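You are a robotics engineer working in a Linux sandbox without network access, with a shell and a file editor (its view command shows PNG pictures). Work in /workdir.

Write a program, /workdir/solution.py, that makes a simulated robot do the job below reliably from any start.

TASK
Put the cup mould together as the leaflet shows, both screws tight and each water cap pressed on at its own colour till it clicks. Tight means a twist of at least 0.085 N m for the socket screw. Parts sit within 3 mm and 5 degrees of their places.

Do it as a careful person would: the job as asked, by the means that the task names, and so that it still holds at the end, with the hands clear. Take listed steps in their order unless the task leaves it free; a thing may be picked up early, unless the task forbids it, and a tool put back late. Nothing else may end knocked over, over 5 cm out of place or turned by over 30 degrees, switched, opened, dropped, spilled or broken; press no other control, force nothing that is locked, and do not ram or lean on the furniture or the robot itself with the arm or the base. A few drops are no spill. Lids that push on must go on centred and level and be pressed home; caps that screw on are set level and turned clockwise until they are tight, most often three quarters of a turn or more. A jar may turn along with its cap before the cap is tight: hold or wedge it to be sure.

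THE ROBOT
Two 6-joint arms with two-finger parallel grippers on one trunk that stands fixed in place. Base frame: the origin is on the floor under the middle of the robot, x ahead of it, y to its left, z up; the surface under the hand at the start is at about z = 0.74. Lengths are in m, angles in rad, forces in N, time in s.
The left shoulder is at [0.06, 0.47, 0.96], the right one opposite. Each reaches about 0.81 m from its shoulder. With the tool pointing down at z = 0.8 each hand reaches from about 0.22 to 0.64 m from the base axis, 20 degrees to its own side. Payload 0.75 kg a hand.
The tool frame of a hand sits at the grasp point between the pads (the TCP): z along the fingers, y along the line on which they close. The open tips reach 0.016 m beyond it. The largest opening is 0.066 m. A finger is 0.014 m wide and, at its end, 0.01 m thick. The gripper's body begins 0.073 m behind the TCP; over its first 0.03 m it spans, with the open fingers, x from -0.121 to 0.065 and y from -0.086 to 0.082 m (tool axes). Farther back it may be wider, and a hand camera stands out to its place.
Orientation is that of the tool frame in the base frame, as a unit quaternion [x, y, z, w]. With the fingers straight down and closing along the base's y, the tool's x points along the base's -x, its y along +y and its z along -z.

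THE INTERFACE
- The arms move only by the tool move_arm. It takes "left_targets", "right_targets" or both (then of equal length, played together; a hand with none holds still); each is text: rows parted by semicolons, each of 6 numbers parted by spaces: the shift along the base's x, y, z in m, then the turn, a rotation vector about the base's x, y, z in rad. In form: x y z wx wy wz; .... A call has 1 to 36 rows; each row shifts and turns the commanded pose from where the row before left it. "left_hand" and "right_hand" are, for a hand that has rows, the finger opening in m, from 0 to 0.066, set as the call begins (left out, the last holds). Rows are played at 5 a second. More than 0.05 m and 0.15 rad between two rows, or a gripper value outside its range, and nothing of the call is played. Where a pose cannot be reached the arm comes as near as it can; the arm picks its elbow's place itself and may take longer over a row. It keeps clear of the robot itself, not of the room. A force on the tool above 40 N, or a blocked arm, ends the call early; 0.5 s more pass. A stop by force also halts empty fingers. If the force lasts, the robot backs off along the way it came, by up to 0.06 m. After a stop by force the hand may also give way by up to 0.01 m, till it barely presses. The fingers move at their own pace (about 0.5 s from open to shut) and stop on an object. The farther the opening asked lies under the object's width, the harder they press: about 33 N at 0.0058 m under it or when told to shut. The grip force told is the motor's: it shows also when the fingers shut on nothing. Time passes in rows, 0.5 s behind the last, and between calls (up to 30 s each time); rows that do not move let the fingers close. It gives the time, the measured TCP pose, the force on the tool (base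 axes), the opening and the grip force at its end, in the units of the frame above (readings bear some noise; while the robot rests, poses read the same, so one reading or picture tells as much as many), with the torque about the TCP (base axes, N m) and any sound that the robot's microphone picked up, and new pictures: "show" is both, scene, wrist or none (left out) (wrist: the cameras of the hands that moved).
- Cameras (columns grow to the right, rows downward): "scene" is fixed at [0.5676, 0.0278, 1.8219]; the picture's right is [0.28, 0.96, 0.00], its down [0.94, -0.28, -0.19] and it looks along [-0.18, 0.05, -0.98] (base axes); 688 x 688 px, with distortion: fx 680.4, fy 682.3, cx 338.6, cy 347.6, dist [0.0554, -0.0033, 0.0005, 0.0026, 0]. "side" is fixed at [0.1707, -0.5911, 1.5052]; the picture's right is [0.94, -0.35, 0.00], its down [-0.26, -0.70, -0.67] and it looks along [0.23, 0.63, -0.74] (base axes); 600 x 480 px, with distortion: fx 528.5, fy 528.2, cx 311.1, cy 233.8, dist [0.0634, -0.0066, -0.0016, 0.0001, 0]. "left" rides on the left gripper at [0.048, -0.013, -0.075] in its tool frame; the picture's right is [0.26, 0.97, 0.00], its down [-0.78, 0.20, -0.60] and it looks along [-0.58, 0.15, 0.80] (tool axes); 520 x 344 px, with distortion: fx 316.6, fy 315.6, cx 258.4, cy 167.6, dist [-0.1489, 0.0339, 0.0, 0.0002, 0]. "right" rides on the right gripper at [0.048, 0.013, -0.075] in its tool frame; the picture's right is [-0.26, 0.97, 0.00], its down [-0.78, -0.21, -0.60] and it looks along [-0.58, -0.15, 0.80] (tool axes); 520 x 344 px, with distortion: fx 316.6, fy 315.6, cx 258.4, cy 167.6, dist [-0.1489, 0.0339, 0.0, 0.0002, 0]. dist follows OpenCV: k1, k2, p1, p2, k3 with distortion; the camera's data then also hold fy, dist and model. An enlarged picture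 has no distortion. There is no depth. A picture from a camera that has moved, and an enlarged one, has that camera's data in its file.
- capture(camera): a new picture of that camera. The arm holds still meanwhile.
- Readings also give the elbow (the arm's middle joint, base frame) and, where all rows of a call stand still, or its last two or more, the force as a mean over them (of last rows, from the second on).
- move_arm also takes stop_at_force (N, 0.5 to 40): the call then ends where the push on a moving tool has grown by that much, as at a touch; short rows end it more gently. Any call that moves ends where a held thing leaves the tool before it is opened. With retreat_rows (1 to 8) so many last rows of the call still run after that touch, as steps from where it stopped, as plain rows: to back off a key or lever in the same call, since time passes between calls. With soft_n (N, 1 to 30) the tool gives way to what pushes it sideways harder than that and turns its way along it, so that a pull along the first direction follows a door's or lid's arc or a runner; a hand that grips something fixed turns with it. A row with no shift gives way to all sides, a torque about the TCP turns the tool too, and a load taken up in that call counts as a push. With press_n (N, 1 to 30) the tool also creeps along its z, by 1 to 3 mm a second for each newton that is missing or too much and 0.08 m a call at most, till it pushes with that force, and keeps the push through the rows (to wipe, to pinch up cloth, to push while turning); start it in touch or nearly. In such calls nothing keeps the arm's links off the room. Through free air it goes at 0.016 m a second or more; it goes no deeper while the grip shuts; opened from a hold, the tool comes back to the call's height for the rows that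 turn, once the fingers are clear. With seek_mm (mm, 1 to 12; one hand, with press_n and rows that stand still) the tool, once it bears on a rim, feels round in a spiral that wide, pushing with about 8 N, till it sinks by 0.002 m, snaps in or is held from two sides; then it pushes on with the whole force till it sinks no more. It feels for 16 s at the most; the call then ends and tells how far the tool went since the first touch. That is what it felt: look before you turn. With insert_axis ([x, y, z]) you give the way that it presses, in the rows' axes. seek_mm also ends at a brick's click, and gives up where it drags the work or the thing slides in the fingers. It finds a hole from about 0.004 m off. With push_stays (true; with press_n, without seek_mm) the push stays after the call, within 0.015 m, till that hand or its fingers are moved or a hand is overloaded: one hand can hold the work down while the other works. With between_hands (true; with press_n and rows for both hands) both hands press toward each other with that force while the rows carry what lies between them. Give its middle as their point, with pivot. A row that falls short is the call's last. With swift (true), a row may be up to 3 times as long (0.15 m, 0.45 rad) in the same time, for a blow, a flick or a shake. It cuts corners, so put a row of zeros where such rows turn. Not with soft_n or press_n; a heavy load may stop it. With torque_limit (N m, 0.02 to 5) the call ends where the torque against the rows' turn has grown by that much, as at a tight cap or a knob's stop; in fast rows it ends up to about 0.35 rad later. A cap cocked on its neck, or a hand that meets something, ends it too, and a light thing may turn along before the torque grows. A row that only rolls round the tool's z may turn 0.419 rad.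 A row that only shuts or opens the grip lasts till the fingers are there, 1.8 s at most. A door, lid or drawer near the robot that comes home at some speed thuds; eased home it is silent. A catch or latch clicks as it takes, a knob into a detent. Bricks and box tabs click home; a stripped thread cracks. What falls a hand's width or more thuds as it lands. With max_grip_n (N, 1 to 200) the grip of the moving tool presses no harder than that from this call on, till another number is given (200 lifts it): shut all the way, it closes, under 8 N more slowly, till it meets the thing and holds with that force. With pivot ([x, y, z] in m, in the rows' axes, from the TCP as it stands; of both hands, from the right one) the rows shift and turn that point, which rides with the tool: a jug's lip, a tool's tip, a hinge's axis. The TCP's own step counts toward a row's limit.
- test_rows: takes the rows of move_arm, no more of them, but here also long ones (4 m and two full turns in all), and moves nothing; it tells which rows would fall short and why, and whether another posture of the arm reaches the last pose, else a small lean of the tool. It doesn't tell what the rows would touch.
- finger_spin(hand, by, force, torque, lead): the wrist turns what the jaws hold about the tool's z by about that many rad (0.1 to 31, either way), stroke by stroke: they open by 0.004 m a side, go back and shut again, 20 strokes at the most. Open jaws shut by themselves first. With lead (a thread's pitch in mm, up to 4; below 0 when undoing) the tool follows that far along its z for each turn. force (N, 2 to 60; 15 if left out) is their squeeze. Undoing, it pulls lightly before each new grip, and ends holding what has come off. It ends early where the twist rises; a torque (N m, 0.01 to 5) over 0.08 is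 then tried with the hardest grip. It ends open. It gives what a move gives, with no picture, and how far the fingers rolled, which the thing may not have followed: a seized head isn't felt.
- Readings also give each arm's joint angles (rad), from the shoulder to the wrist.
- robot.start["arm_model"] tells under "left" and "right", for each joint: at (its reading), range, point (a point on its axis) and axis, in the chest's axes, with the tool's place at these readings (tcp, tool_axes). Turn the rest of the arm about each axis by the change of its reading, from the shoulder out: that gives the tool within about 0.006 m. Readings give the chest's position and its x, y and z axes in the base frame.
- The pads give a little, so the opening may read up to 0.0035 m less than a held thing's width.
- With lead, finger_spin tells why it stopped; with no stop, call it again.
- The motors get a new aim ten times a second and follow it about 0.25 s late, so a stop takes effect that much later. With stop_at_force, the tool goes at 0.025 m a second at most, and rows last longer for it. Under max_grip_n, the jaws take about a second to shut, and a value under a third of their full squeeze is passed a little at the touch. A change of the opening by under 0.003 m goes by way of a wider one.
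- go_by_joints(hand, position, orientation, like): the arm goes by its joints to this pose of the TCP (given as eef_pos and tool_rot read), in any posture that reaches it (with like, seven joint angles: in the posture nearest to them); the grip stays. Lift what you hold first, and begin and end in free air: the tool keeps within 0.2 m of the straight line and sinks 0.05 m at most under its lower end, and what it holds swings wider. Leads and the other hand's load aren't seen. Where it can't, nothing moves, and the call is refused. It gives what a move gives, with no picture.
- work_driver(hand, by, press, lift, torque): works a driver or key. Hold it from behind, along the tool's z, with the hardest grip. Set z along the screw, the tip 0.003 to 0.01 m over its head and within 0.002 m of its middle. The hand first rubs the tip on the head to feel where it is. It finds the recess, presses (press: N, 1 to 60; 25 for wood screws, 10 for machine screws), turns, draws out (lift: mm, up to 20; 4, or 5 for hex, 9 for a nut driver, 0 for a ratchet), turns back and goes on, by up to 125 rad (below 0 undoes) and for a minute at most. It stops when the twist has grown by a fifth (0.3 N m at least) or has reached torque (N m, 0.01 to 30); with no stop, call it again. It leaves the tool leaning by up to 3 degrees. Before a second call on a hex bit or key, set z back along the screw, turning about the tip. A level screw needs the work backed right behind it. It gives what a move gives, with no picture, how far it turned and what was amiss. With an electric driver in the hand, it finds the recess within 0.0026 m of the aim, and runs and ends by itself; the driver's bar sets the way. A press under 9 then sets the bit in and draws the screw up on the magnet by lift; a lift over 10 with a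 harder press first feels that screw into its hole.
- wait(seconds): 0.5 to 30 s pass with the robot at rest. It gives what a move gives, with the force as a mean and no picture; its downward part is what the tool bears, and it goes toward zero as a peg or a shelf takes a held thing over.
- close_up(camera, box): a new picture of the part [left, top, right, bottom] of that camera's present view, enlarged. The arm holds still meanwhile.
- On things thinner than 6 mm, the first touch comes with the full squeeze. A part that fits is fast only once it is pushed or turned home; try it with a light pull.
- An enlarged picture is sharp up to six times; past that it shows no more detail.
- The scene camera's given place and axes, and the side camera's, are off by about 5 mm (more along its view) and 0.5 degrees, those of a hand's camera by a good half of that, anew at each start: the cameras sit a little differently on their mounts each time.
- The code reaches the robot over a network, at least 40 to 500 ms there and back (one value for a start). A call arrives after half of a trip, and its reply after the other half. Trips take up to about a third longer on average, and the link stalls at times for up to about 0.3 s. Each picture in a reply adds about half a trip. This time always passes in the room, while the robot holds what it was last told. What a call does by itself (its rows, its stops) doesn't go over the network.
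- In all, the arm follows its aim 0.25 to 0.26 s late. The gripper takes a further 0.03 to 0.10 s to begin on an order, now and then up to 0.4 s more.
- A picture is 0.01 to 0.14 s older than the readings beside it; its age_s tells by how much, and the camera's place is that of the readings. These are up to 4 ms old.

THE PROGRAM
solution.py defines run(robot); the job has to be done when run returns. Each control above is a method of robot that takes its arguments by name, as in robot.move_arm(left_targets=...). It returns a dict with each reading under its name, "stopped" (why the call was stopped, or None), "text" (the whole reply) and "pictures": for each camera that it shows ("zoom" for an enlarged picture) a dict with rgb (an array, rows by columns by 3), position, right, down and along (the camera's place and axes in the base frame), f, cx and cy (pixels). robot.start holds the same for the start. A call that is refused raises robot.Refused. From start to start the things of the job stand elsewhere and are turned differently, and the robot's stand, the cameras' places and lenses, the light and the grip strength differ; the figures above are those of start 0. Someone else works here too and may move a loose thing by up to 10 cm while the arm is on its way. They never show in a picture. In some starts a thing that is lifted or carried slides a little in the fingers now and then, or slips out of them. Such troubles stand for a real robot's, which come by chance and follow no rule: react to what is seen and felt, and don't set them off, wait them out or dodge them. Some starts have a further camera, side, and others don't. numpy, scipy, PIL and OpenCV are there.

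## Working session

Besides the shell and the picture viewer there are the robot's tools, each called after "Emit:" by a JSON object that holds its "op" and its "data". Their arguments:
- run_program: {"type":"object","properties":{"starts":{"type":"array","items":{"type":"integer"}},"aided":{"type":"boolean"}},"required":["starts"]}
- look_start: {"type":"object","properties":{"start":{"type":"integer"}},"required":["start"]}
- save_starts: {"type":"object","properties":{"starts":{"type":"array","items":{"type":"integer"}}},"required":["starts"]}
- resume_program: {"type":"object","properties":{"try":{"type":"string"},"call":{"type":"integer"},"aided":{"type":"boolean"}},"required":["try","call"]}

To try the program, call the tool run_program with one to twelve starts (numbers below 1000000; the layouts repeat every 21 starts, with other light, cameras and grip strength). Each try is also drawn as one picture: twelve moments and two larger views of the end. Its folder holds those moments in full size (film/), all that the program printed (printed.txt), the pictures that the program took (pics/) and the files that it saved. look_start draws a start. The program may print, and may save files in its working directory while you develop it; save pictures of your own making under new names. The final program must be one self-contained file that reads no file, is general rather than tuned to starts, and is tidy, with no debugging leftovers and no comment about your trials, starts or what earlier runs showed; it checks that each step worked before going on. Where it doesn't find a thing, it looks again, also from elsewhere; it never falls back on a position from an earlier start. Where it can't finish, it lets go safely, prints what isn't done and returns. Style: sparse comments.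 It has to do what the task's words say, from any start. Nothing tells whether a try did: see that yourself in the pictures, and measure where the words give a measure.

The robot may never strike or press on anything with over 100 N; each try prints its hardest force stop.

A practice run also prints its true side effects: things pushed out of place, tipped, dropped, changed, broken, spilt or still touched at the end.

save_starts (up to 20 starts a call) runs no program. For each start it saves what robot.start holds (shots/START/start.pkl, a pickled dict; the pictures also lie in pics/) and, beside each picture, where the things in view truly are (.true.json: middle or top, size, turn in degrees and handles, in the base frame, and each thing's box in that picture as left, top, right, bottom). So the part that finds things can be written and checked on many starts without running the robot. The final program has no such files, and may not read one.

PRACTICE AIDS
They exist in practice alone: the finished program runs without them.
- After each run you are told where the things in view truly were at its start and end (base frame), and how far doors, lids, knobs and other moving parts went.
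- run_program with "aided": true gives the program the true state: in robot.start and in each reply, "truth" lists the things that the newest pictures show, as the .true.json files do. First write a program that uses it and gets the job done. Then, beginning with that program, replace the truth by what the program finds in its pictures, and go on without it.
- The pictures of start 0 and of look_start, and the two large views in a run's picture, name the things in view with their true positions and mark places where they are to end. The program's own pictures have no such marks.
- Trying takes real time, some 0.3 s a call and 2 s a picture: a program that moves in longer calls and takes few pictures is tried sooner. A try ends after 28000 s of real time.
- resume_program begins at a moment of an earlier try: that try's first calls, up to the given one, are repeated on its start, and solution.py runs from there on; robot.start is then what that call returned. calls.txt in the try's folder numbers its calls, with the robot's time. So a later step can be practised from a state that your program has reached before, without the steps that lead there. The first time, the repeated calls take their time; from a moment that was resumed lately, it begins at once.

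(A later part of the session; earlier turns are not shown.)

```bash
cd /workdir; cat src/fitter.py; cat dev/ed.py; cat dev/build.py; cat dev/main.py
```

```text
PECKS = 24
COARSE = np.array([0.002, 0.002, 0.001, 0.03, 0.03, 0.03])
SNUG = np.array([0.001, 0.001, 0.0008, 0.02, 0.02, 0.03])
FINE = np.array([0.0005, 0.0005, 0.0015, 0.012, 0.012, 0.05])


class Fitter(Scout):
    """Takes things up and puts them in their places."""

    wanted = None

    def take(self, thing, plan):
        arm, kind, hold, stance = plan.arm, thing.kind, plan.hold, plan.take
        turn, giver = stance.turn, self.other(arm)

        def part():
            return thing.T @ turn

        self.travel(arm, arm.way_up(backed(part() @ hold.tool, LOOK_BACK), 0, stance.back - LOOK_BACK), stance.opening)
        arm.opening, arm.retreat = stance.opening, (0, stance.back - LOOK_BACK)
        self.look_at(arm, thing)
        arm.line(backed(part() @ hold.tool, 0.02), 0.012)
        arm.retreat = (0, stance.back - 0.02)
        self.look_at(arm, thing, 6)
        tool = part() @ hold.tool
        arm.retreat = (0, stance.back)
        self.close_in(arm, tool, COARSE if hold.width > 0.015 and stance.cost < 5 else SNUG)
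        log("   at grasp", (small_motion(arm.tool() @ inv(tool), apply(tool, PINCH)) * 1e3).round(1))  #D
        arm.relax(0)
        log("   gripped", arm.width, arm.read("gripper_force"), (small_motion(arm.tool() @ inv(tool), apply(tool, PINCH)) * 1e3).round(1))  #D
        if not -0.0045 < arm.width - hold.width < 0.002:
            raise Trouble(f"the fingers missed the {kind}")
        grip = inv(hold.tool)
        grip[[0, 2], 3] = (inv(arm.tool()) @ part())[[0, 2], 3]
        arm.load, arm.hold, arm.grip, arm.retreat, arm.shown = thing, hold, grip, stance.way, 1.0
        arm.first_grip = grip  #D
        if giver.load is thing:
            self.let_go(giver, stance, arm.held())
            self.withdraw(giver)
        self.withdraw(arm)
        log("   lifted", arm.width, arm.read("contact_force"))  #D
        arm.check_grip(arm.view())

    def close_in(self, arm, tool, slack):
        """Brings the open fingers round a part; in a tight place they come down where there is most room."""
        pinch, P = apply(tool, PINCH), hand_points(arm.side, arm.opening, 4)
        P = apply_each(np.array([tool, backed(tool, 0.006)]), P[P[:, 2] > -0.02]).reshape(-1, 3)
        shifts = grid((tool[:3, 0], 0.0041, 0.001), (tool[:3, 1], 0.0021, 0.001))
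        room = gap(P + shifts[:, None], self.world.bodies(), 0.004).min(1)
        beside = pose(p=shifts[(room - 0.2 * np.linalg.norm(shifts, axis=1)).argmax()]) @ tool
        log("   room", round(room[len(room) // 2] * 1e3, 1), round(room.max() * 1e3, 1), ((beside - tool)[:3, 3] * 1e3).round(1))  #D
        for attempt in range(3):
            if attempt or room[len(room) // 2] < 0.0035:
                arm.line(backed(beside, 0.014), 0.005, free=not attempt)
                arm.settle(backed(beside, 0.014), pinch, SNUG * (1, 1, 2, 1, 1, 1), 5)
            arm.line(backed(beside, 0.003), 0.005)
            if any(arm.settle(tool, pinch, widen * slack, 4) for widen in (1, 1.5, 2 + 0.7 * attempt)):
                return
            log("NOTE not settled", (small_motion(arm.tool() @ inv(tool), pinch) * 1e3).round(1))  #D
        raise Trouble("the fingers do not get round the part")

    def withdraw(self, arm):
        """Leaves by the way that was planned, gently at first."""
        way = arm.way_up(arm.tool(), *arm.retreat)
        if len(way) > 1:
            gentle = [T for A, B in zip(way, way[1:3]) for T in straight(A, B, 0.005)]
            arm.go(gentle + way[3:], free=False)
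        arm.retreat = (0, 0)

    def off(self, arm, goal):  #D
        x = small_motion(inv(goal) @ arm.held(), np.zeros(3))  #D
        return np.r_[x[:3] * 1e3, np.degrees(x[3:])].round(2)  #D

    def let_go(self, arm, stance, T):
        arm.load.T, arm.load, arm.retreat = T, None, (0, stance.back)
        arm.relax()
        arm.set_fingers(stance.opening)
        arm.line(backed(arm.tool(), 0.04), 0.008, free=False)
        arm.retreat = (0, stance.back - 0.04)

    def stand(self, arm, stance, spot):
        """Sets the part down on the table."""
        thing, T = arm.load, spot @ stance.turn

        def height():
            return (arm.held() - T)[2, 3]

        def look():
            view = arm.view()
            arm.check_grip(view)
            arm.locate(view, self.world.bodies(thing, self.world.one("leaflet")), [thing.body], doubt=0.001)

        self.travel(arm, arm.way_up(raised(T, 0.016) @ inv(arm.grip)))
        look()
        for _ in range(4):
            arm.settle(raised(T, 0.004) @ inv(arm.grip), T[:3, 3], np.array([0.003, 0.003, 0.0015, 0.012, 0.012, 0.05]), 8)
            T[:2, 3] = arm.held()[:2, 3]
            for _ in range(4):
                if height() > 0.0004:
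                    arm.line(raised(arm.tool(), -0.0003 - height()), 0.002, free=False)
                    log("   lowered", self.off(arm, T), arm.read("contact_force"))  #D
            look()
            log("   standing", self.off(arm, T))  #D
            if height() < 0.002 and (thing.fallen or arm.held()[2, 2] > np.cos(0.04)):
                break
        x = small_motion(arm.held() @ inv(T), T[:3, 3]) * (1, 1, 0, 0, 0, 1)
        self.let_go(arm, stance, motion(x, T[:3, 3]) @ T)
        self.look_at(arm, thing)
        self.withdraw(arm)

    def aim_at(self, arm, mouth, slack, tries=4):
        """Holds the load over the mouth, on the line along which the shoulder will lower it."""
        point = mouth[:3, 3]
        for height in (0.003, None):
            height = height or max(arm.held()[2, 3] - point[2], 0.001)
            arm.settle(pose(p=height * arm.slant(point)) @ mouth @ inv(arm.grip), point, slack, tries)
        log("   ready", self.off(arm, mouth), (((arm.held()[:3, 3] - point) - arm.slant(point) * (arm.held()[2, 3] - point[2]))[:2] * 1e3).round(2))  #D

    def lower(self, arm, seat):
        """Lowers the load toward its seat for as long as it goes."""
        before = np.inf
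        while 0.001 < (arm.held() - seat)[2, 3] < before - 0.003:
            before = (arm.held() - seat)[2, 3]
            arm.line(raised(seat, max(before - 0.011, 0)) @ inv(arm.grip), 0.003, free=False)
            log("   down", self.off(arm, seat), arm.read("contact_force"))  #D

    def peck(self, arm, target, mouth, then):
        """Sets the tip of a thin thing on the mouth of its hole again and again, till it sinks in.

        The other hand watches, keeping clear of the poses that the thing is then to take."""
        point, unseen = mouth[:3, 3], 0
        arm.line(raised(mouth, 0.009) @ inv(arm.grip), 0.005)
        posts = self.posts(arm, point, [T @ inv(arm.grip) for T in then])
        self.watch(arm, target, point, posts)
        log("   hovering", self.off(arm, mouth))  #D
        for attempt in range(PECKS):
            self.aim_at(arm, mouth, FINE * (0.8, 0.8, 0.7, 1.5, 1.5, 0.6))
            arm.dip(point, arm.held()[2, 3] - point[2] + 0.003)
            log("   dipped", self.off(arm, mouth), arm.read("contact_force"))  #D
            unseen = 0 if self.watch(arm, target, point, posts) else unseen + 1
            x, y, z = arm.held()[:3, 3] - point
            log("   pecked", self.off(arm, mouth))  #D
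            if not unseen and z < -0.0016 and np.hypot(x, y) < (0.0035 if z < -0.004 else 0.002):
                log("NOTE pecks", arm.load.kind, target.kind, attempt + 1)  #D
                return
            for _ in range(3):
                if arm.held()[2, 3] < point[2] + 0.0012:
                    arm.dip(point, arm.held()[2, 3] - point[2] - 0.003)
            if unseen > 2:
                break
        raise Trouble(f"the {arm.load.kind} does not go into its hole")

    def fit(self, arm, stance, goal):
        """Puts the part into the mould: it is rubbed round the rim till it sinks, and then pressed home."""
        thing, base = arm.load, self.world.one("base")
        step, plate, cap = STEPS[STAGE[thing.kind]], thing.kind in PLATES, "cap" in thing.kind
        rim = (step.rim - step.foot) * MM
        host = base if plate or cap else self.world.top()
        half_turns = round((yaw_of(host.T) - yaw_of(base.T)) / np.pi)
        level = upright(yaw_of(base.T) + np.pi * half_turns, [*base.T[:2, 3], host.T[2, 3]])
        place = inv(level) @ goal @ stance.turn
        slack = FINE * (1, 1, 1, 1, 1, 0.12) * 1.5 if plate else FINE
        clicks = arm.clicks

        def seat(height=0.0):
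            return raised(host.T @ place, height)

        def off():
            return (arm.held() - seat())[:3, 3]

        def height():
            return off()[2] + 0.05 * plate * abs(arm.held()[2, 0])

        def rub_in():
            anew = True
            for attempt in range(12):
                if anew:
                    arm.line(seat(rim + 0.005) @ inv(arm.grip), 0.005, free=attempt == 0)
                    self.sight(arm)
                    log("   hover", self.off(arm, seat()))  #D
                    self.aim_at(arm, seat(rim), slack, 3)
                    arm.dip(seat(rim)[:3, 3], off()[2] - rim + 0.0005)
                    log("   touch", self.off(arm, seat()), arm.read("contact_force"))  #D
                arm.rub(arm.held()[:3, 3], 6 + attempt % 3, 0.001 + 0.0004 * min(attempt, 6), -off() * (1, 1, 0))
                log("   rubbed", self.off(arm, seat()), arm.read("contact_force"))  #D
                self.sight(arm)
                log("   now at", self.off(arm, seat()))  #D
                if height() < rim - 0.004 and np.hypot(*off()[:2]) < 0.007:
                    log("NOTE slow fit", thing.kind, attempt) if attempt > 2 else 0  #D
                    return
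                anew = attempt % 3 == 2 or arm.held()[2, 2] < np.cos(0.035)
            raise Trouble(f"the {thing.kind} does not go in")

        def press_home():
            for push in (6, 10, 14, 18, 22, 26) if cap else (6, 9, 12):
                self.lower(arm, seat())
                arm.rub(arm.held()[:3, 3], push, 0.00017 * min(push - 6, 6), -off() * (1, 1, 0) * (push > 6))
                log("   pressed", push, self.off(arm, seat()), arm.read("contact_force"))  #D
                self.sight(arm)
                log("   sits", self.off(arm, seat()))  #D
                if arm.clicks > clicks if cap else height() < 0.0015 + 0.0001 * (push - 6):
                    return True
                if cap and push > 6 and height() > 0.0035:
                    break
            return False

        self.travel(arm, arm.way_up(seat(max(stance.way[0], rim + 0.014)) @ inv(arm.grip)))
        self.sight(arm)
        arm.retreat, home = (stance.way[0], 0), False
        try:
            if thing.kind == "screw":
                self.peck(arm, host, seat(rim), [seat()])
                self.lower(arm, seat(0.001))
                self.park(self.other(arm))
            else:
                for _ in range(5 if cap else 1):
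                    if not home:
                        rub_in()
                        home = press_home()
        except Trouble:
            if not arm.lost_load():
                raise
        self.let_go(arm, stance, arm.held())
        self.confirm(arm, thing, seat(), home)
        self.withdraw(arm)

    def confirm(self, arm, thing, seat, pressed):
        """Checks in a picture that the part which was let go sits in its place."""
        view = self.sight(arm, thing)
        others, fits = [*self.world.bodies(thing), arm.own_fingers()], []
        for T in (seat,) if pressed else (seat, raised(seat, (thing.T - seat)[2, 3]), thing.T):
            D, share, _ = align(view, [(thing.solids, T)], others, T[:3, 3], [0.0005, 0.0005, 0.004, 0.01, 0.01, 0.005],
                                (12, 8, 6, 4, 3, 2, 2))
            fits.append((share, D @ T))
        share, T = max(fits, key=first)
        log("   placed", thing.kind, pressed, round(share, 2), (small_motion(T @ inv(seat), seat[:3, 3]) * 1e3).round(1))  #D
        if share < (0.3 if pressed else 0.42):
            raise Trouble(f"the {thing.kind} is not in its place")
        x, y, z = (T - seat)[:3, 3]
        thing.placed = pressed or "cap" not in thing.kind and max(np.hypot(x, y), z) < 0.0022
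        thing.T, self.wanted = seat if thing.placed else T, None
        if not thing.placed:
            raise Trouble(f"the {thing.kind} does not go home")
def sub(f,a,b,n=1):
    s=open(f).read(); assert s.count(a)>=1,(f,a); assert n==0 or s.count(a)==n,(f,a,s.count(a)); open(f,'w').write(s.replace(a,b))
def between(f,a,b,new):
    s=open(f).read(); assert s.count(a)==1,(f,a,s.count(a)); i=s.index(a); j=s.index(b,i+1) if b else len(s); open(f,'w').write(s[:i]+new+s[j:])
import sys
main=sys.argv[1] if len(sys.argv)>1 else 'dev/main.py'
files=['dev/head.py']+[f'src/{n}.py' for n in('kin','shapes','parts','vision','find','world')]+['dev/log.py']+[f'src/{n}.py' for n in('arm','plan','order','scout','fitter','job')]+[main]
s=''.join(open(f).read() for f in files)
open('solution.py','w').write(s); compile(s,'solution.py','exec')


def run(robot):
    LOGFILE.append(open("log.txt", "w"))
    robot = Counted(robot)
    try:
        job = Job(robot)
        WORLD.append(job.world)
        job.work()
    except Exception:
        traceback.print_exc(file=LOGFILE[0])
        NOTES.append(traceback.format_exc()[-300:])
    log("NOTE end")
    dump()
    LOGFILE[0].close()
    print("\n".join(NOTES[-14:]))
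```

```bash
cd /workdir; cat src/plan.py src/order.py
```

```text
# For each kind: its width where it is held, the heights over its foot at which the fingertips may end,
# and the top of the band on which they bear (mm).
HOLD = {"core": (30, [22.5], 30), "ring": (38, [2.5], 9), "pillar": (12, [29, 41], 68), "stripper": (52, [2.5], 10),
        "cavity": (52, [12, 16], 28), "insert": (18, [29.8], 38), "runner": (52, [3], 14), "screw": (10, [16, 18.5], 23.5),
        "bush": (24, [15.5], 24.3), "collar": (48, [2.8], 10.8), "red cap": (22, [6], 17.5), "blue cap": (22, [6], 17.5),
        "head": (10, [18.7], 23.5)}
# A plate can also be held by the web between its two big holes.
WEB = {"stripper": 21.4, "cavity": 22.6, "runner": 41.7}
PAD = np.array([(-6.1, 0, 0), (-0.9, 0, 15.3), (9.1, 0, 15.3), (12.1, 0, 0)]) * MM
LEANS = np.radians([0, 8, 15, 22, 29, 36, 41, 46, 50, 54])
LOOK_BACK = 0.055


def block_points(*sections, step):
    """Points on the skin of a body given by its sections, (y, x0, x1, z0, z1) in mm."""
    sections, P = np.array(sections, float), []
    ys = np.linspace(*sections[[0, -1], 0], 2 + int(np.ptp(sections[:, 0]) / step))
    for y in ys:
        x0, x1, z0, z1 = (np.interp(y, sections[:, 0], c) for c in sections.T[1:])
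        xs, zs = (np.linspace(a, b, 2 + int((b - a) / step)) for a, b in ((x0, x1), (z0, z1)))
        P += [(x, y, z) for x in xs for z in zs if x in (x0, x1) or z in (z0, z1) or y in ys[[0, -1]]]
    return np.array(P) * MM


@lru_cache
def hand_points(side, opening, step=7):
    """Points on the hand's skin, in the tool frame: rail, camera, bracket with its strut, wrist and fingers."""
    camera = 13 if side == "right" else -13
    P = [block_points((-84, -21, 21, -104, -75), (-25, -32, 32, -104, -75), (25, -32, 32, -104, -75),
                      (84, -21, 21, -104, -75), step=step),
         block_points((camera - 12, 32, 66, -99, -74), (camera + 12, 32, 66, -99, -74), step=step),
         block_points((-28, -120, -56, -138, -95), (28, -120, -56, -138, -95), step=1.5 * step),
         block_points((-15, -56, -32, -120, -95), (15, -56, -32, -120, -95), step=step),
         block_points((-33, -36, 36, -235, -104), (33, -36, 36, -235, -104), step=2 * step)]
    sections = np.array([(15.3, -0.9, 9.1, 0, 2.5), (-38, -19, 20, 4.5, 25), (-50, -28, 29, 6, 25), (-75, -24, 24, 6, 26)])
    for z in np.r_[15.3:-8:-0.4 * step, -10:-75:-step]:
        x0, x1, y0, y1 = (np.interp(-z, -sections[:, 0], c) for c in sections.T[1:])
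        P.append(np.array([(x, s * (opening / MM / 2 + y), z) for x in np.linspace(x0, x1, 4) for y in (y0, y1)
                           for s in (1, -1)]) * MM)
    return np.vstack(P)


Hold = namedtuple("Hold", "cost lean tool width openings")


def holds(kind):
    """The ways to hold a part, each with the tool's pose in the part's frame."""
    width, heights, top = HOLD[kind]
    plate = kind in PLATES
    styles = [(0.5 * k, 0, width, height, (14, 9, 6), LEANS) for k, height in enumerate(heights)]
    if plate:
        styles.append((30, np.pi / 2, WEB[kind], top - 7, (10,), LEANS[:5]))
    out = []
    for cost, heading, width, height, margins, leans in styles:
        for lean, shift in product(leans, (0,) if plate else (0, -0.002, 0.002, -0.0035, 0.0035)):
            R = tool_rot(0, lean)
            T = pose(R, [shift - R[0] @ PINCH, 0, height * MM - (PAD @ R[2]).min()])
            x, _, z = apply(T, PAD[::-1]).T
            bearing = top * MM - np.interp(0, np.maximum.accumulate(x), z)
            if bearing > 0.0028:
                out.append(Hold(cost + 5 * lean ** 2 + (shift / 0.0022) ** 2 + (0.004 / bearing) ** 2, lean,
                                pose(rz(heading)) @ T, width * MM, [(width + m) * MM for m in margins]))
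    return out


def hold_at(cost, lean, x, z, width):
    R = tool_rot(0, lean)
    return Hold(cost, lean, pose(R, np.array([x, 0, z]) * MM - R @ PINCH), width * MM, [(width + m) * MM for m in (14, 9, 6)])


@lru_cache
def loose_holds(kind):
    """All manner of ways to hold a round part, across it or from end to end, so as to lay it down anew."""
    profile, out = SHAPES[kind][0].profile / MM, []
    radii, heights = profile[:profile[:, 1].argmax() + 1].T
    radius = partial(np.interp, xp=heights + 1e-6 * np.arange(len(heights)), fp=radii, left=0, right=0)
    for low, high, taper in zip(heights, heights[1:], np.abs(np.diff(radii))):
        if high - low > 5 + 4 * taper:
            stations = np.linspace(low + 2.5, high - 2.5, min(int((high - low) / 8) + 1, 4)) if high - low > 8 else [(low + high) / 2]
            for z, lean, depth in product(stations, np.radians(np.arange(-180, 180, 12)), (-1, 1.5)):
                hold = hold_at(0.3 * (1.5 - depth) + 8 / radius(z) + taper, lean, depth * np.sin(lean), z, 2 * radius(z))
                P = apply(hold.tool, hand_points("left", hold.width + 0.0015, 3)) / MM
                if (np.hypot(*P[:, :2].T) > radius(P[:, 2])).all():
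                    out.append(hold)
    if radii[0] == 0 and heights[-1] < 56:
        for side, depth in product((1, -1), (-1, 1.5)):
            hold = hold_at(6, 0, 0, -depth, heights[-1])
            out.append(hold._replace(tool=pose(rot((side * np.pi / 2, 0, 0)), heights[-1] / 2 * MM * UP) @ hold.tool,
                                     openings=[min(opening, OPEN) for opening in hold.openings]))
    if kind == "screw":
        # Close behind a wall, the very corners of the pads can still nip its head.
        for lean, tilt, corner in product(np.radians(np.arange(12, 55, 6)), (-0.35, 0, 0.35), (0.0085, 0.01)):
            R = rot((tilt, 0, 0)) @ tool_rot(0, lean)
            out.append(Hold(5000 * corner - 30, lean, pose(R, 0.0208 * UP - R @ (corner, 0, 0.014)), 0.0105, [0.019, 0.016]))
    return out


def set_downs(kind):
    """The postures in which a part may be set down, each with a cost."""
    rests = [] if kind in (*PLATES, "ring", "collar") else [T for T in SHAPES[kind][0].rests() if T[2, 2] > -0.3]
    return [(0, np.eye(4))] + [(20, pose(rz(yaw)) @ T) for T in rests for yaw in np.arange(6) * np.pi / 3]


HOLDS = {kind: holds(kind) for kind in HOLD}
HOLDS["key"] = [hold_at(5 * lean ** 2, lean, 1.5, KEY - 10, 16) for lean in np.radians(np.arange(0, 67, 6))]
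END_HOLDS = [hold_at(0, lean, -27, KEY - 10, 16) for lean in np.radians([48, 54, 60])]


def yaw_of(T):
    return np.arctan2(T[1, 0], T[0, 0])


def upright(yaw, foot):
    return pose(rz(yaw), foot)


CELL, FAR, UNIT = 0.003, 0.018, 0.00015
CORNER, CELLS = np.array([0.1, -0.75, TABLE - 0.006]), (270, 500, 92)


def in_units(gaps):
    return (np.clip(gaps, -FAR, FAR) / UNIT).round().astype(np.int8)


@lru_cache(60)
def imprint(solid, place):
    T = np.reshape(place, (4, 4))
    P = apply(T, solid.skin)
    lo, hi = (np.clip((p - CORNER) / CELL, 0, CELLS).astype(int) for p in (P.min(0) - FAR, P.max(0) + FAR + CELL))
    box = tuple(map(slice, lo, hi))
    cells = CORNER + CELL * np.mgrid[box].reshape(3, -1).T
    return box, in_units(solid.gap(apply(inv(T), cells)).reshape(hi - lo))


class Room:
    """How far each place over the table lies from the nearest thing, up to FAR."""

    def __init__(self, bodies):
        self.bodies = bodies
        self.field = np.empty(CELLS, np.int8)
        self.field[:] = in_units(CORNER[2] - TABLE + CELL * np.arange(CELLS[2]))
        for solids, T in bodies:
            for box, gaps in (imprint(s, tuple(T.flat)) for s in solids):
                np.minimum(self.field[box], gaps, out=self.field[box])

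    def gap(self, P):
        return UNIT * map_coordinates(self.field, np.moveaxis((P - CORNER) / CELL, -1, 0), float, order=1, mode="nearest")

    def rise(self, kind, foot):
        """How far a part must be lifted to pass over what stands near it."""
        reach = np.linalg.norm(SHAPES[kind][0].hi[:2]) + 0.03
        P = np.vstack([apply(T, s.skin) for solids, T in self.bodies for s in solids if solids is not SHAPES["leaflet"]])
        return max(P[np.hypot(*(P - foot)[:, :2].T) < reach, 2].max(initial=0) + 0.01 - foot[2], 0.025)


# `turn` is about the part's own axis. The empty hand comes or goes by `back` along its fingers;
# `way` is the lift and the way back with the part.
Stance = namedtuple("Stance", "cost turn opening back way")
Plan = namedtuple("Plan", "cost arm hold take put")
NO_STANCE = Stance(np.inf, np.eye(4), OPEN, 0, (0, 0))
NO_PLAN = Plan(np.inf, None, None, None, None)
LOW_WAYS = [(0.005, 0.06), (0.02, 0.06), (0.005, 0.1), (0.02, 0.1), (0.005, 0.14)]


def strain(arm, poses):
    """A cost for an elbow that is nearly straight and a wrist that is little bent or far rolled."""
    q = arm.joints(poses)
    cost = (np.maximum(0.95 - q[..., 2], 0) / 0.3) ** 2 + (np.maximum(0.55 - q[..., 4], 0) / 0.2) ** 2 + q[..., 5] ** 2 / 3
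    return np.where(arm.reaches(poses), cost, np.inf)


def crowding(room, P):
    """A cost for how near points come to things or, less so, to the table; infinite where they touch."""
    height, gaps = P[..., 2] - TABLE, room.gap(P)
    table = np.where(gaps > height - 0.0002, 0.003, 0)
    nearest = (gaps + table).min(-1)
    cost = np.maximum(0.01 / np.maximum(nearest + 0.001, 1e-4) - 0.6, 0) ** 2
    return np.where((nearest > 0.0004) & (height.min(-1) > 0.0012), cost, np.inf)


def good_enough(choices, rate):
    """The cost and the best of the choices, which are rated in turn till one is good; later ones cost more."""
    best = (np.inf, choices[0])
    for k, choice in enumerate(choices):
        if best[0] > 1.5 * k + 0.5 or k == 0:
            best = min(best, (rate(choice) + 1.5 * k, choice), key=first)
    return best


def turns(kind, T, mould):
    """The turns about a part's own axis that make no matter, with a cost for each."""
    if kind == "key":
        offs = np.radians(np.tile(np.arange(-21, 22, 7), 2))
        return offs + np.repeat([0, np.pi], 7), 20 * offs ** 2
    if kind in PLATES:
        return np.array([0, np.pi]), 0
    return (yaw_of(mould) - yaw_of(T)) * (abs(T[2, 2]) > 0.99) + np.radians(np.arange(0, 360, 7.5)), 0


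class Stances:
    """The ways for one hand to take a part from T, or to put it there."""

    def __init__(self, room, arm, kind, T, taking, holds=None):
        self.room, self.arm, self.kind, self.holds, self.known = room, arm, kind, holds or HOLDS[kind], {}
        rise = room.rise(kind, T[:3, 3])
        self.ways = [(rise, 0.0)] + (LOW_WAYS if taking else [])
        angles, extra = turns(kind, T, room.bodies[0][1])
        self.turns = np.array([pose(rz(a)) for a in angles])
        tools = T @ self.turns @ np.array([h.tool for h in self.holds])[:, None]
        costs = extra + 40 * tools[..., 2, 1] ** 2 + [[3 * arm.mishaps[kind, hold.lean]] for hold in self.holds]
        high = tools.copy()
        high[..., 2, 3] = TRAVEL + 0.03
        fit = (tools[..., 2, 2] < -0.38) & (np.abs(tools[..., 2, 1]) < 0.55) & (arm.joints(high)[..., 4] > LOWEST[4])
        costs[~fit], T = np.inf, tools[fit]
        costs[fit] += strain(arm, np.array([T, raised(T, 0.025 if taking else rise), backed(T, LOOK_BACK)])).max(0)
        self.tools, self.costs, self.bounds = tools, costs, costs.copy()
        for h, hold in enumerate(self.holds):
            fit = costs[h] < np.inf
            if fit.any():
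                P = apply_each(tools[h, fit], hand_points(arm.side, hold.openings[-1], 30))
                self.bounds[h, fit] += crowding(room, P)

    def best(self, h):
        """The best stance with hold h."""
        if h not in self.known:
            best = NO_STANCE
            for y in np.argsort(self.bounds[h])[:12]:
                if self.bounds[h, y] < best.cost - 0.5:
                    best = min(best, self.closely(h, y, best.cost - self.costs[h, y]), key=first)
            self.known[h] = best
        return self.known[h]

    def least(self):
        """The cost of the best hold and stance."""
        costs, best = np.array([hold.cost for hold in self.holds]), np.inf
        bounds = costs + self.bounds.min(1)
        for h in np.argsort(bounds):
            if bounds[h] < 0.8 * best - 1:
                best = min(best, costs[h] + self.best(h).cost)
        return best

    def rate(self, poses, P):
        poses = np.array(poses)
        return crowding(self.room, apply_each(poses, P).reshape(-1, 3)) if self.arm.reaches(poses).all() else np.inf

    def closely(self, h, y, limit):
        arm, hold, tool = self.arm, self.holds[h], self.tools[h, y]
        skin = apply(inv(hold.tool), np.vstack([s.skin for s in SHAPES[self.kind]]))

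        def loaded(way):
            poses = arm.way_up(tool, *way)
            free = len(spaced(way[0])) - 1
            part = self.room.gap(apply_each(np.array(poses[free:]), skin)).min()
            return self.rate(poses[1:], hand_points(arm.side, hold.width)) if part > 0.0025 else np.inf

        near = [backed(tool, d) for d in (0, 0.012, 0.03)]
        cost, opening = good_enough(hold.openings, lambda o: self.rate(near, hand_points(arm.side, o)))
        if cost >= limit:
            return NO_STANCE
        far, back = good_enough((LOOK_BACK, 0.1, 0.14),
                                lambda d: self.rate(arm.way_up(tool, 0, d)[3:], hand_points(arm.side, opening)))
        if far >= limit:
            return NO_STANCE
        out, way = good_enough(self.ways, loaded)
        return Stance(self.costs[h, y] + max(cost, far, out), self.turns[y], opening, back, way)


def carry(takes, puts, best=NO_PLAN):
    """The best plan that joins the two, if it beats the one given."""
    bounds = np.array([hold.cost for hold in takes.holds]) + takes.bounds.min(1) + 1.5 * puts.bounds.min(1)
    for h in np.argsort(bounds):
        if bounds[h] < 0.85 * best.cost - 0.5 and takes.best(h).cost < np.inf:
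            hold, take, put = takes.holds[h], takes.best(h), puts.best(h)
            best = min(best, Plan(hold.cost + take.cost + 1.5 * put.cost, takes.arm, hold, take, put), key=first)
    return best


def stroke(room, arm, hold, foot, step, least, most):
    """The cost and the falling headings of the best stroke about the upright through foot; its sizes are in degrees."""
    yaws, best = np.radians(np.arange(360, -360, -step)), (np.inf, None)
    tools = np.array([upright(yaw, foot) for yaw in yaws]) @ hold.tool
    strains = strain(arm, np.array([tools, raised(tools, 0.02)])).max(0)
    fit = strains < 4
    if fit.any():
        P = hand_points(arm.side, hold.openings[0], 14)
        fit[fit] = room.gap(apply_each(tools[fit], P[P[:, 2] < 0])).min(1) > 0.005
    for n in range(round(least / step), round(most / step) + 1, 2):
        for i in np.flatnonzero(np.convolve(fit, np.ones(n + 1), "valid") > n):
            best = min(best, (hold.cost + 300 / (n * step) + strains[i:i + n + 1].mean(), yaws[i:i + n + 1]), key=first)
    return best


# In the leaflet's order: the part, its places (mm, the mould's axes), the height of its foot there,
# and the height at which it meets a rim on the way down.
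Step = namedtuple("Step", "kind places foot rim")
STEPS = [Step("core", [(30, 0), (-30, 0)], 12, 32),
         Step("ring", [(30, 0), (-30, 0)], 32, 54),
         Step("pillar", [(72, 0), (-72, 0)], 12, 32),
         Step("stripper", [(0, 0)], 32, 82),
         Step("cavity", [(0, 0)], 42, 82),
         Step("insert", [(30, 0), (-30, 0)], 42, 70),
         Step("runner", [(0, 0)], 70, 82),
         Step("screw", [(57, 17), (-57, -17)], 70, 84),
         Step("bush", [(0, 0)], 70.5, 84),
         Step("collar", [(0, 0)], 84, 96),
         Step("red cap", [(112, -36)], 12, 28),
         Step("blue cap", [(-112, -36)], 12, 28)]
STAGE = {step.kind: k for k, step in enumerate(STEPS)}
SCREW_HOME, SCREW = 0.066, 0.024
DETOUR = 30
Move = namedtuple("Move", "thing plan goal final")


class Planner:
    """Chooses the next move: a part into the mould, or to a handier spot on the table."""

    def __init__(self, world, arms):
        self.world, self.arms, self.times, self.laid = world, arms, {}, []
        feet = np.vstack([apply(t.T, s.skin) for t in world.things if t.kind != "leaflet" for s in t.solids])
        self.table = ConvexHull(feet[:, :2]).equations

    def waiting(self, kind=None):
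        return [t for t in self.world.things if t.loose and not t.placed and kind in (None, t.kind)]

    def goals(self, kind):
        """The places for this kind that are still empty."""
        step, side = STEPS[STAGE[kind]], (self.world.red_side if "cap" in kind else 1, 1)
        goals = [self.world.one("base").T @ pose(p=np.r_[np.multiply(place, side), step.foot] * MM) for place in step.places]
        filled = [t.T[:2, 3] for t in self.world.things if t.placed and t.kind == kind]
        return [G for G in goals if all(np.linalg.norm(p - G[:2, 3]) > 0.01 for p in filled)]

    def foreseen(self, stage, *but):
        """The bodies as they will stand when that step begins."""
        stay = [t.body for t in self.world.things if t not in but and (t.placed or STAGE.get(t.kind, stage) >= stage)]
        return stay + [(SHAPES[step.kind], G) for step in STEPS[:stage] for G in self.goals(step.kind)]

    def stances(self, bodies, kind, T, taking):
        room = Room(bodies)
        return [Stances(room, arm, kind, T, taking) for arm in self.arms]

    def take_cost(self, thing, bodies):
        return min(s.least() for s in self.stances(bodies, thing.kind, thing.T, True))

    def time_for(self, thing, stage):
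        """The step at which the part is best picked up: the growing mould may bar the way to it later."""
        if thing not in self.times:
            own = STAGE[thing.kind]
            costs = {own: self.take_cost(thing, self.foreseen(own, thing))}
            if costs[own] > DETOUR:
                for k in range(own - 1, stage - 1, -1):
                    costs[k] = DETOUR + self.take_cost(thing, self.foreseen(k, thing))
            self.times[thing] = min(costs, key=costs.get)
            log("   time for", thing.kind, {k: round(c) if c < 1e9 else c for k, c in costs.items()}) if len(costs) > 1 else 0  #D
        return self.times[thing]

    def direct(self, thing, goal, bodies):
        """The best plan to carry the part to its goal, and the cost of doing so directly or by a detour."""
        takes, puts = self.stances(bodies, thing.kind, thing.T, True), self.stances(bodies, thing.kind, goal, False)
        plan = NO_PLAN
        for pair in zip(takes, puts):
            plan = carry(*pair, plan)
        if plan.cost < DETOUR:
            return plan, plan.cost
        return plan, min(plan.cost, DETOUR + min(s.least() for s in takes) + 1.5 * min(s.least() for s in puts))

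    def spots(self, kind, bodies, arms, distance=0.54):
        """Free places on the table, those first that are roomy and handy for these arms."""
        if kind == "key":
            return [upright(yaw, p) for p in self.world.rack_holes() for yaw in np.arange(6) * np.pi / 6]
        points = np.array([(x, y, TABLE) for x in np.arange(*AREA[:, 0], 0.02) for y in np.arange(*AREA[:, 1], 0.02)])
        yaws = np.radians(np.arange(0, 180, 30)) if kind in PLATES else [0]
        poses = np.array([upright(yaw, p) for p in points for yaw in yaws])
        skin = SHAPES[kind][0].skin
        P = apply_each(poses, skin[::1 + len(skin) // 60])
        inside = np.all([(P[..., :2] @ side[:2]).max(1) < -side[2] for side in self.table], 0)
        poses, clear = poses[inside], gap(P[inside], bodies, 0.08).min(1)
        costs = ((0.08 - clear) / 0.025) ** 2
        for arm in arms:
            d = (poses[:, :3, 3] - SHOULDER[arm.side]) * (1, 1, 0)
            costs += ((np.linalg.norm(d, axis=1) - distance) / 0.09) ** 2
            if kind in PLATES:
                costs += 2 * (1 - ((d * poses[:, :3, 0]).sum(1) ** 2 / (d * d).sum(1)))
        out = []
        for T in poses[np.argsort(costs)][clear[np.argsort(costs)] > 0.012]:
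            if all(np.linalg.norm((T - U)[:3, 3]) > 0.035 or abs(wrap(yaw_of(T) - yaw_of(U))) > 0.6 for U in out):
                out.append(T)
                if len(out) == 12:
                    break
        return out

    def detour(self, thing, goal):
        """The best move to a spot from which the part can be taken to its goal when its time comes."""
        kind, best, least = thing.kind, None, np.inf
        now, then = self.world.bodies(thing), self.foreseen(STAGE[kind], thing)
        room, later = Room(now), Room(then)
        for takes, puts in product(self.stances(now, kind, thing.T, True), self.stances(then, kind, goal, False)):
            bound = takes.least() + 1.5 * puts.least()
            for spot in self.spots(kind, now, (takes.arm, puts.arm)) if bound < least else ():
                if bound + 4 < least:
                    plan = carry(takes, Stances(room, takes.arm, kind, spot, False))
                    if plan.cost < least:
                        cost = plan.cost + carry(Stances(later, puts.arm, kind, spot, True), puts).cost
                        if cost < least:
                            best, least = Move(thing, plan, spot, False), cost
        return best

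    def lay_anew(self, thing):
        """A move that sets a round part down, by any hold that will do, where the usual holds can take it."""
        kind, bodies, best, least = thing.kind, self.world.bodies(thing), None, np.inf
        room, holds = Room(bodies), loose_holds(kind)
        for arm in self.arms:
            takes = Stances(room, arm, kind, thing.T, True, holds)
            bound = takes.least()
            for (extra, posture), spot in product(set_downs(kind), self.spots(kind, bodies, [arm], 0.44)[:8]):
                if bound + extra + 10 < least:
                    T = spot @ posture
                    then = extra + Stances(room, arm, kind, T, True).least()
                    if bound + then < least:
                        plan = carry(takes, Stances(room, arm, kind, T, False, holds))
                        if plan.cost + then < least:
                            best, least = Move(thing, plan, T, False), plan.cost + then
        return best

    def aside(self, thing):
        moves = (self.detour(thing, goal) for goal in self.goals(thing.kind))
        return next((move for move in moves if move), None)

    def next_move(self, stage):
        kind = STEPS[stage].kind
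        for thing in self.waiting():
            if thing.kind != kind and self.time_for(thing, stage) <= stage:
                self.times[thing] = STAGE[thing.kind]
                move = self.aside(thing)
                if move:
                    return move
        things, goals, options = self.waiting(kind), self.goals(kind), []
        for (i, thing), (j, goal) in product(enumerate(things), enumerate(goals)):
            plan, cost = self.direct(thing, goal, self.world.bodies(thing))
            then = 0
            if cost < np.inf and len(things) == len(goals) == 2:
                then = self.direct(things[1 - i], goals[1 - j], [*self.world.bodies(*things), (thing.solids, goal)])[1]
            options.append((cost + min(then, 500), cost, Move(thing, plan, goal, True)))
        for _, cost, move in sorted(options, key=first):
            if move.thing.round and cost > (2 if move.thing.fallen else 4) * DETOUR and move.thing not in self.laid:
                self.laid.append(move.thing)
                move = self.lay_anew(move.thing) or move
                if not move.final:
                    return move
            detour = self.detour(move.thing, move.goal) if cost < move.plan.cost else None
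            if detour or move.plan.cost < np.inf:
                return detour or move
        for thing, other in product(things, self.waiting()):
            if 0 < np.linalg.norm(other.middle - thing.middle) < 0.15:
                move = self.take_cost(thing, self.world.bodies(thing, other)) < np.inf and self.aside(other)
                if move:
                    return move
        raise Trouble(f"no way to reach the {kind}" if things else f"the {kind} is not in sight")

    def refuge(self, arm):
        """A stance and a spot for setting down what the hand holds."""
        kind, bodies = arm.load.kind, self.world.bodies(arm.load)
        room, found = Room(bodies), []
        for (extra, posture), (k, spot) in product(set_downs(kind), enumerate(self.spots(kind, bodies, [arm]))):
            stance = Stances(room, arm, kind, spot @ posture, False, [arm.hold]).best(0)
            found.append((stance.cost + extra + 0.3 * k, stance, spot @ posture))
        if not found or min(found, key=first)[0] == np.inf:
            raise Trouble(f"no room to set the {kind} down")
        return min(found, key=first)[1:]

    def strokes(self, screw):
        """The arm, hold and falling headings that give the longest stroke with a good bite on the screw's head."""
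        room, foot = Room(self.world.bodies(screw)), [*screw.T[:2, 3], TABLE + SCREW_HOME]
        found = [(*stroke(room, arm, hold, foot, 7.5, 45, 180), arm, hold) for arm, hold in product(self.arms, HOLDS["head"])]
        cost, yaws, arm, hold = min(found, key=first)
        if cost == np.inf:
            raise Trouble("no way to turn the screw")
        return arm, hold, yaws

    def key_stroke(self, arm, hold, screw):
        room = Room(self.world.bodies(self.world.one("key")))
        return stroke(room, arm, hold, [*screw.T[:2, 3], TABLE + SCREW_HOME + SCREW], 2.5, 70, 110)

    def key_plans(self, screws):
        """The plan to take the key from its holder and, if the other hand must work it, the plan to take it over."""
        key, best = self.world.one("key"), (np.inf,)
        room = Room(self.world.bodies(key))
        for arm, other in (self.arms, self.arms[::-1]):
            takes = Stances(room, arm, "key", key.T, True)
            ends = Stances(room, other, "key", key.T, True, END_HOLDS)
            for h, hold in enumerate(takes.holds):
                cost = sum(self.key_stroke(arm, hold, screw)[0] for screw in screws)
                if cost < best[0]:
                    take = takes.best(h)
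                    best = min(best, (cost + take.cost, Plan(0, arm, hold, take, take), None), key=first)
                for e, end in enumerate(END_HOLDS):
                    fetch = ends.best(e)
                    if hold.lean + end.lean > 1.75 and cost + fetch.cost + DETOUR < best[0]:
                        best = (cost + fetch.cost + DETOUR, Plan(0, other, end, fetch, fetch), (arm, hold))
        if best[0] == np.inf:
            raise Trouble("no way to work the key")
        return best[1:]

    def meeting(self, giver, taker, hold):
        """The key's pose, in the giver's terms, in which the two hands meet at most ease."""
        heading, height = -np.sign(SHOULDER[giver.side][1]) * np.pi / 2, TRAVEL + 0.036 - giver.hold.tool[2, 3]
        places = grid((X, 0.1, 0.025), (Y, 0.1, 0.025)) + (0.38, 0, height)
        poses = np.array([upright(heading + turn, p) for p in places for turn in (-0.3, -0.15, 0, 0.15, 0.3)])
        tools = ((giver, poses @ giver.hold.tool), (taker, poses @ HALF_TURN @ hold.tool))
        return poses[sum(strain(arm, T) + strain(arm, backed(T, LOOK_BACK)) for arm, T in tools).argmin()]
```

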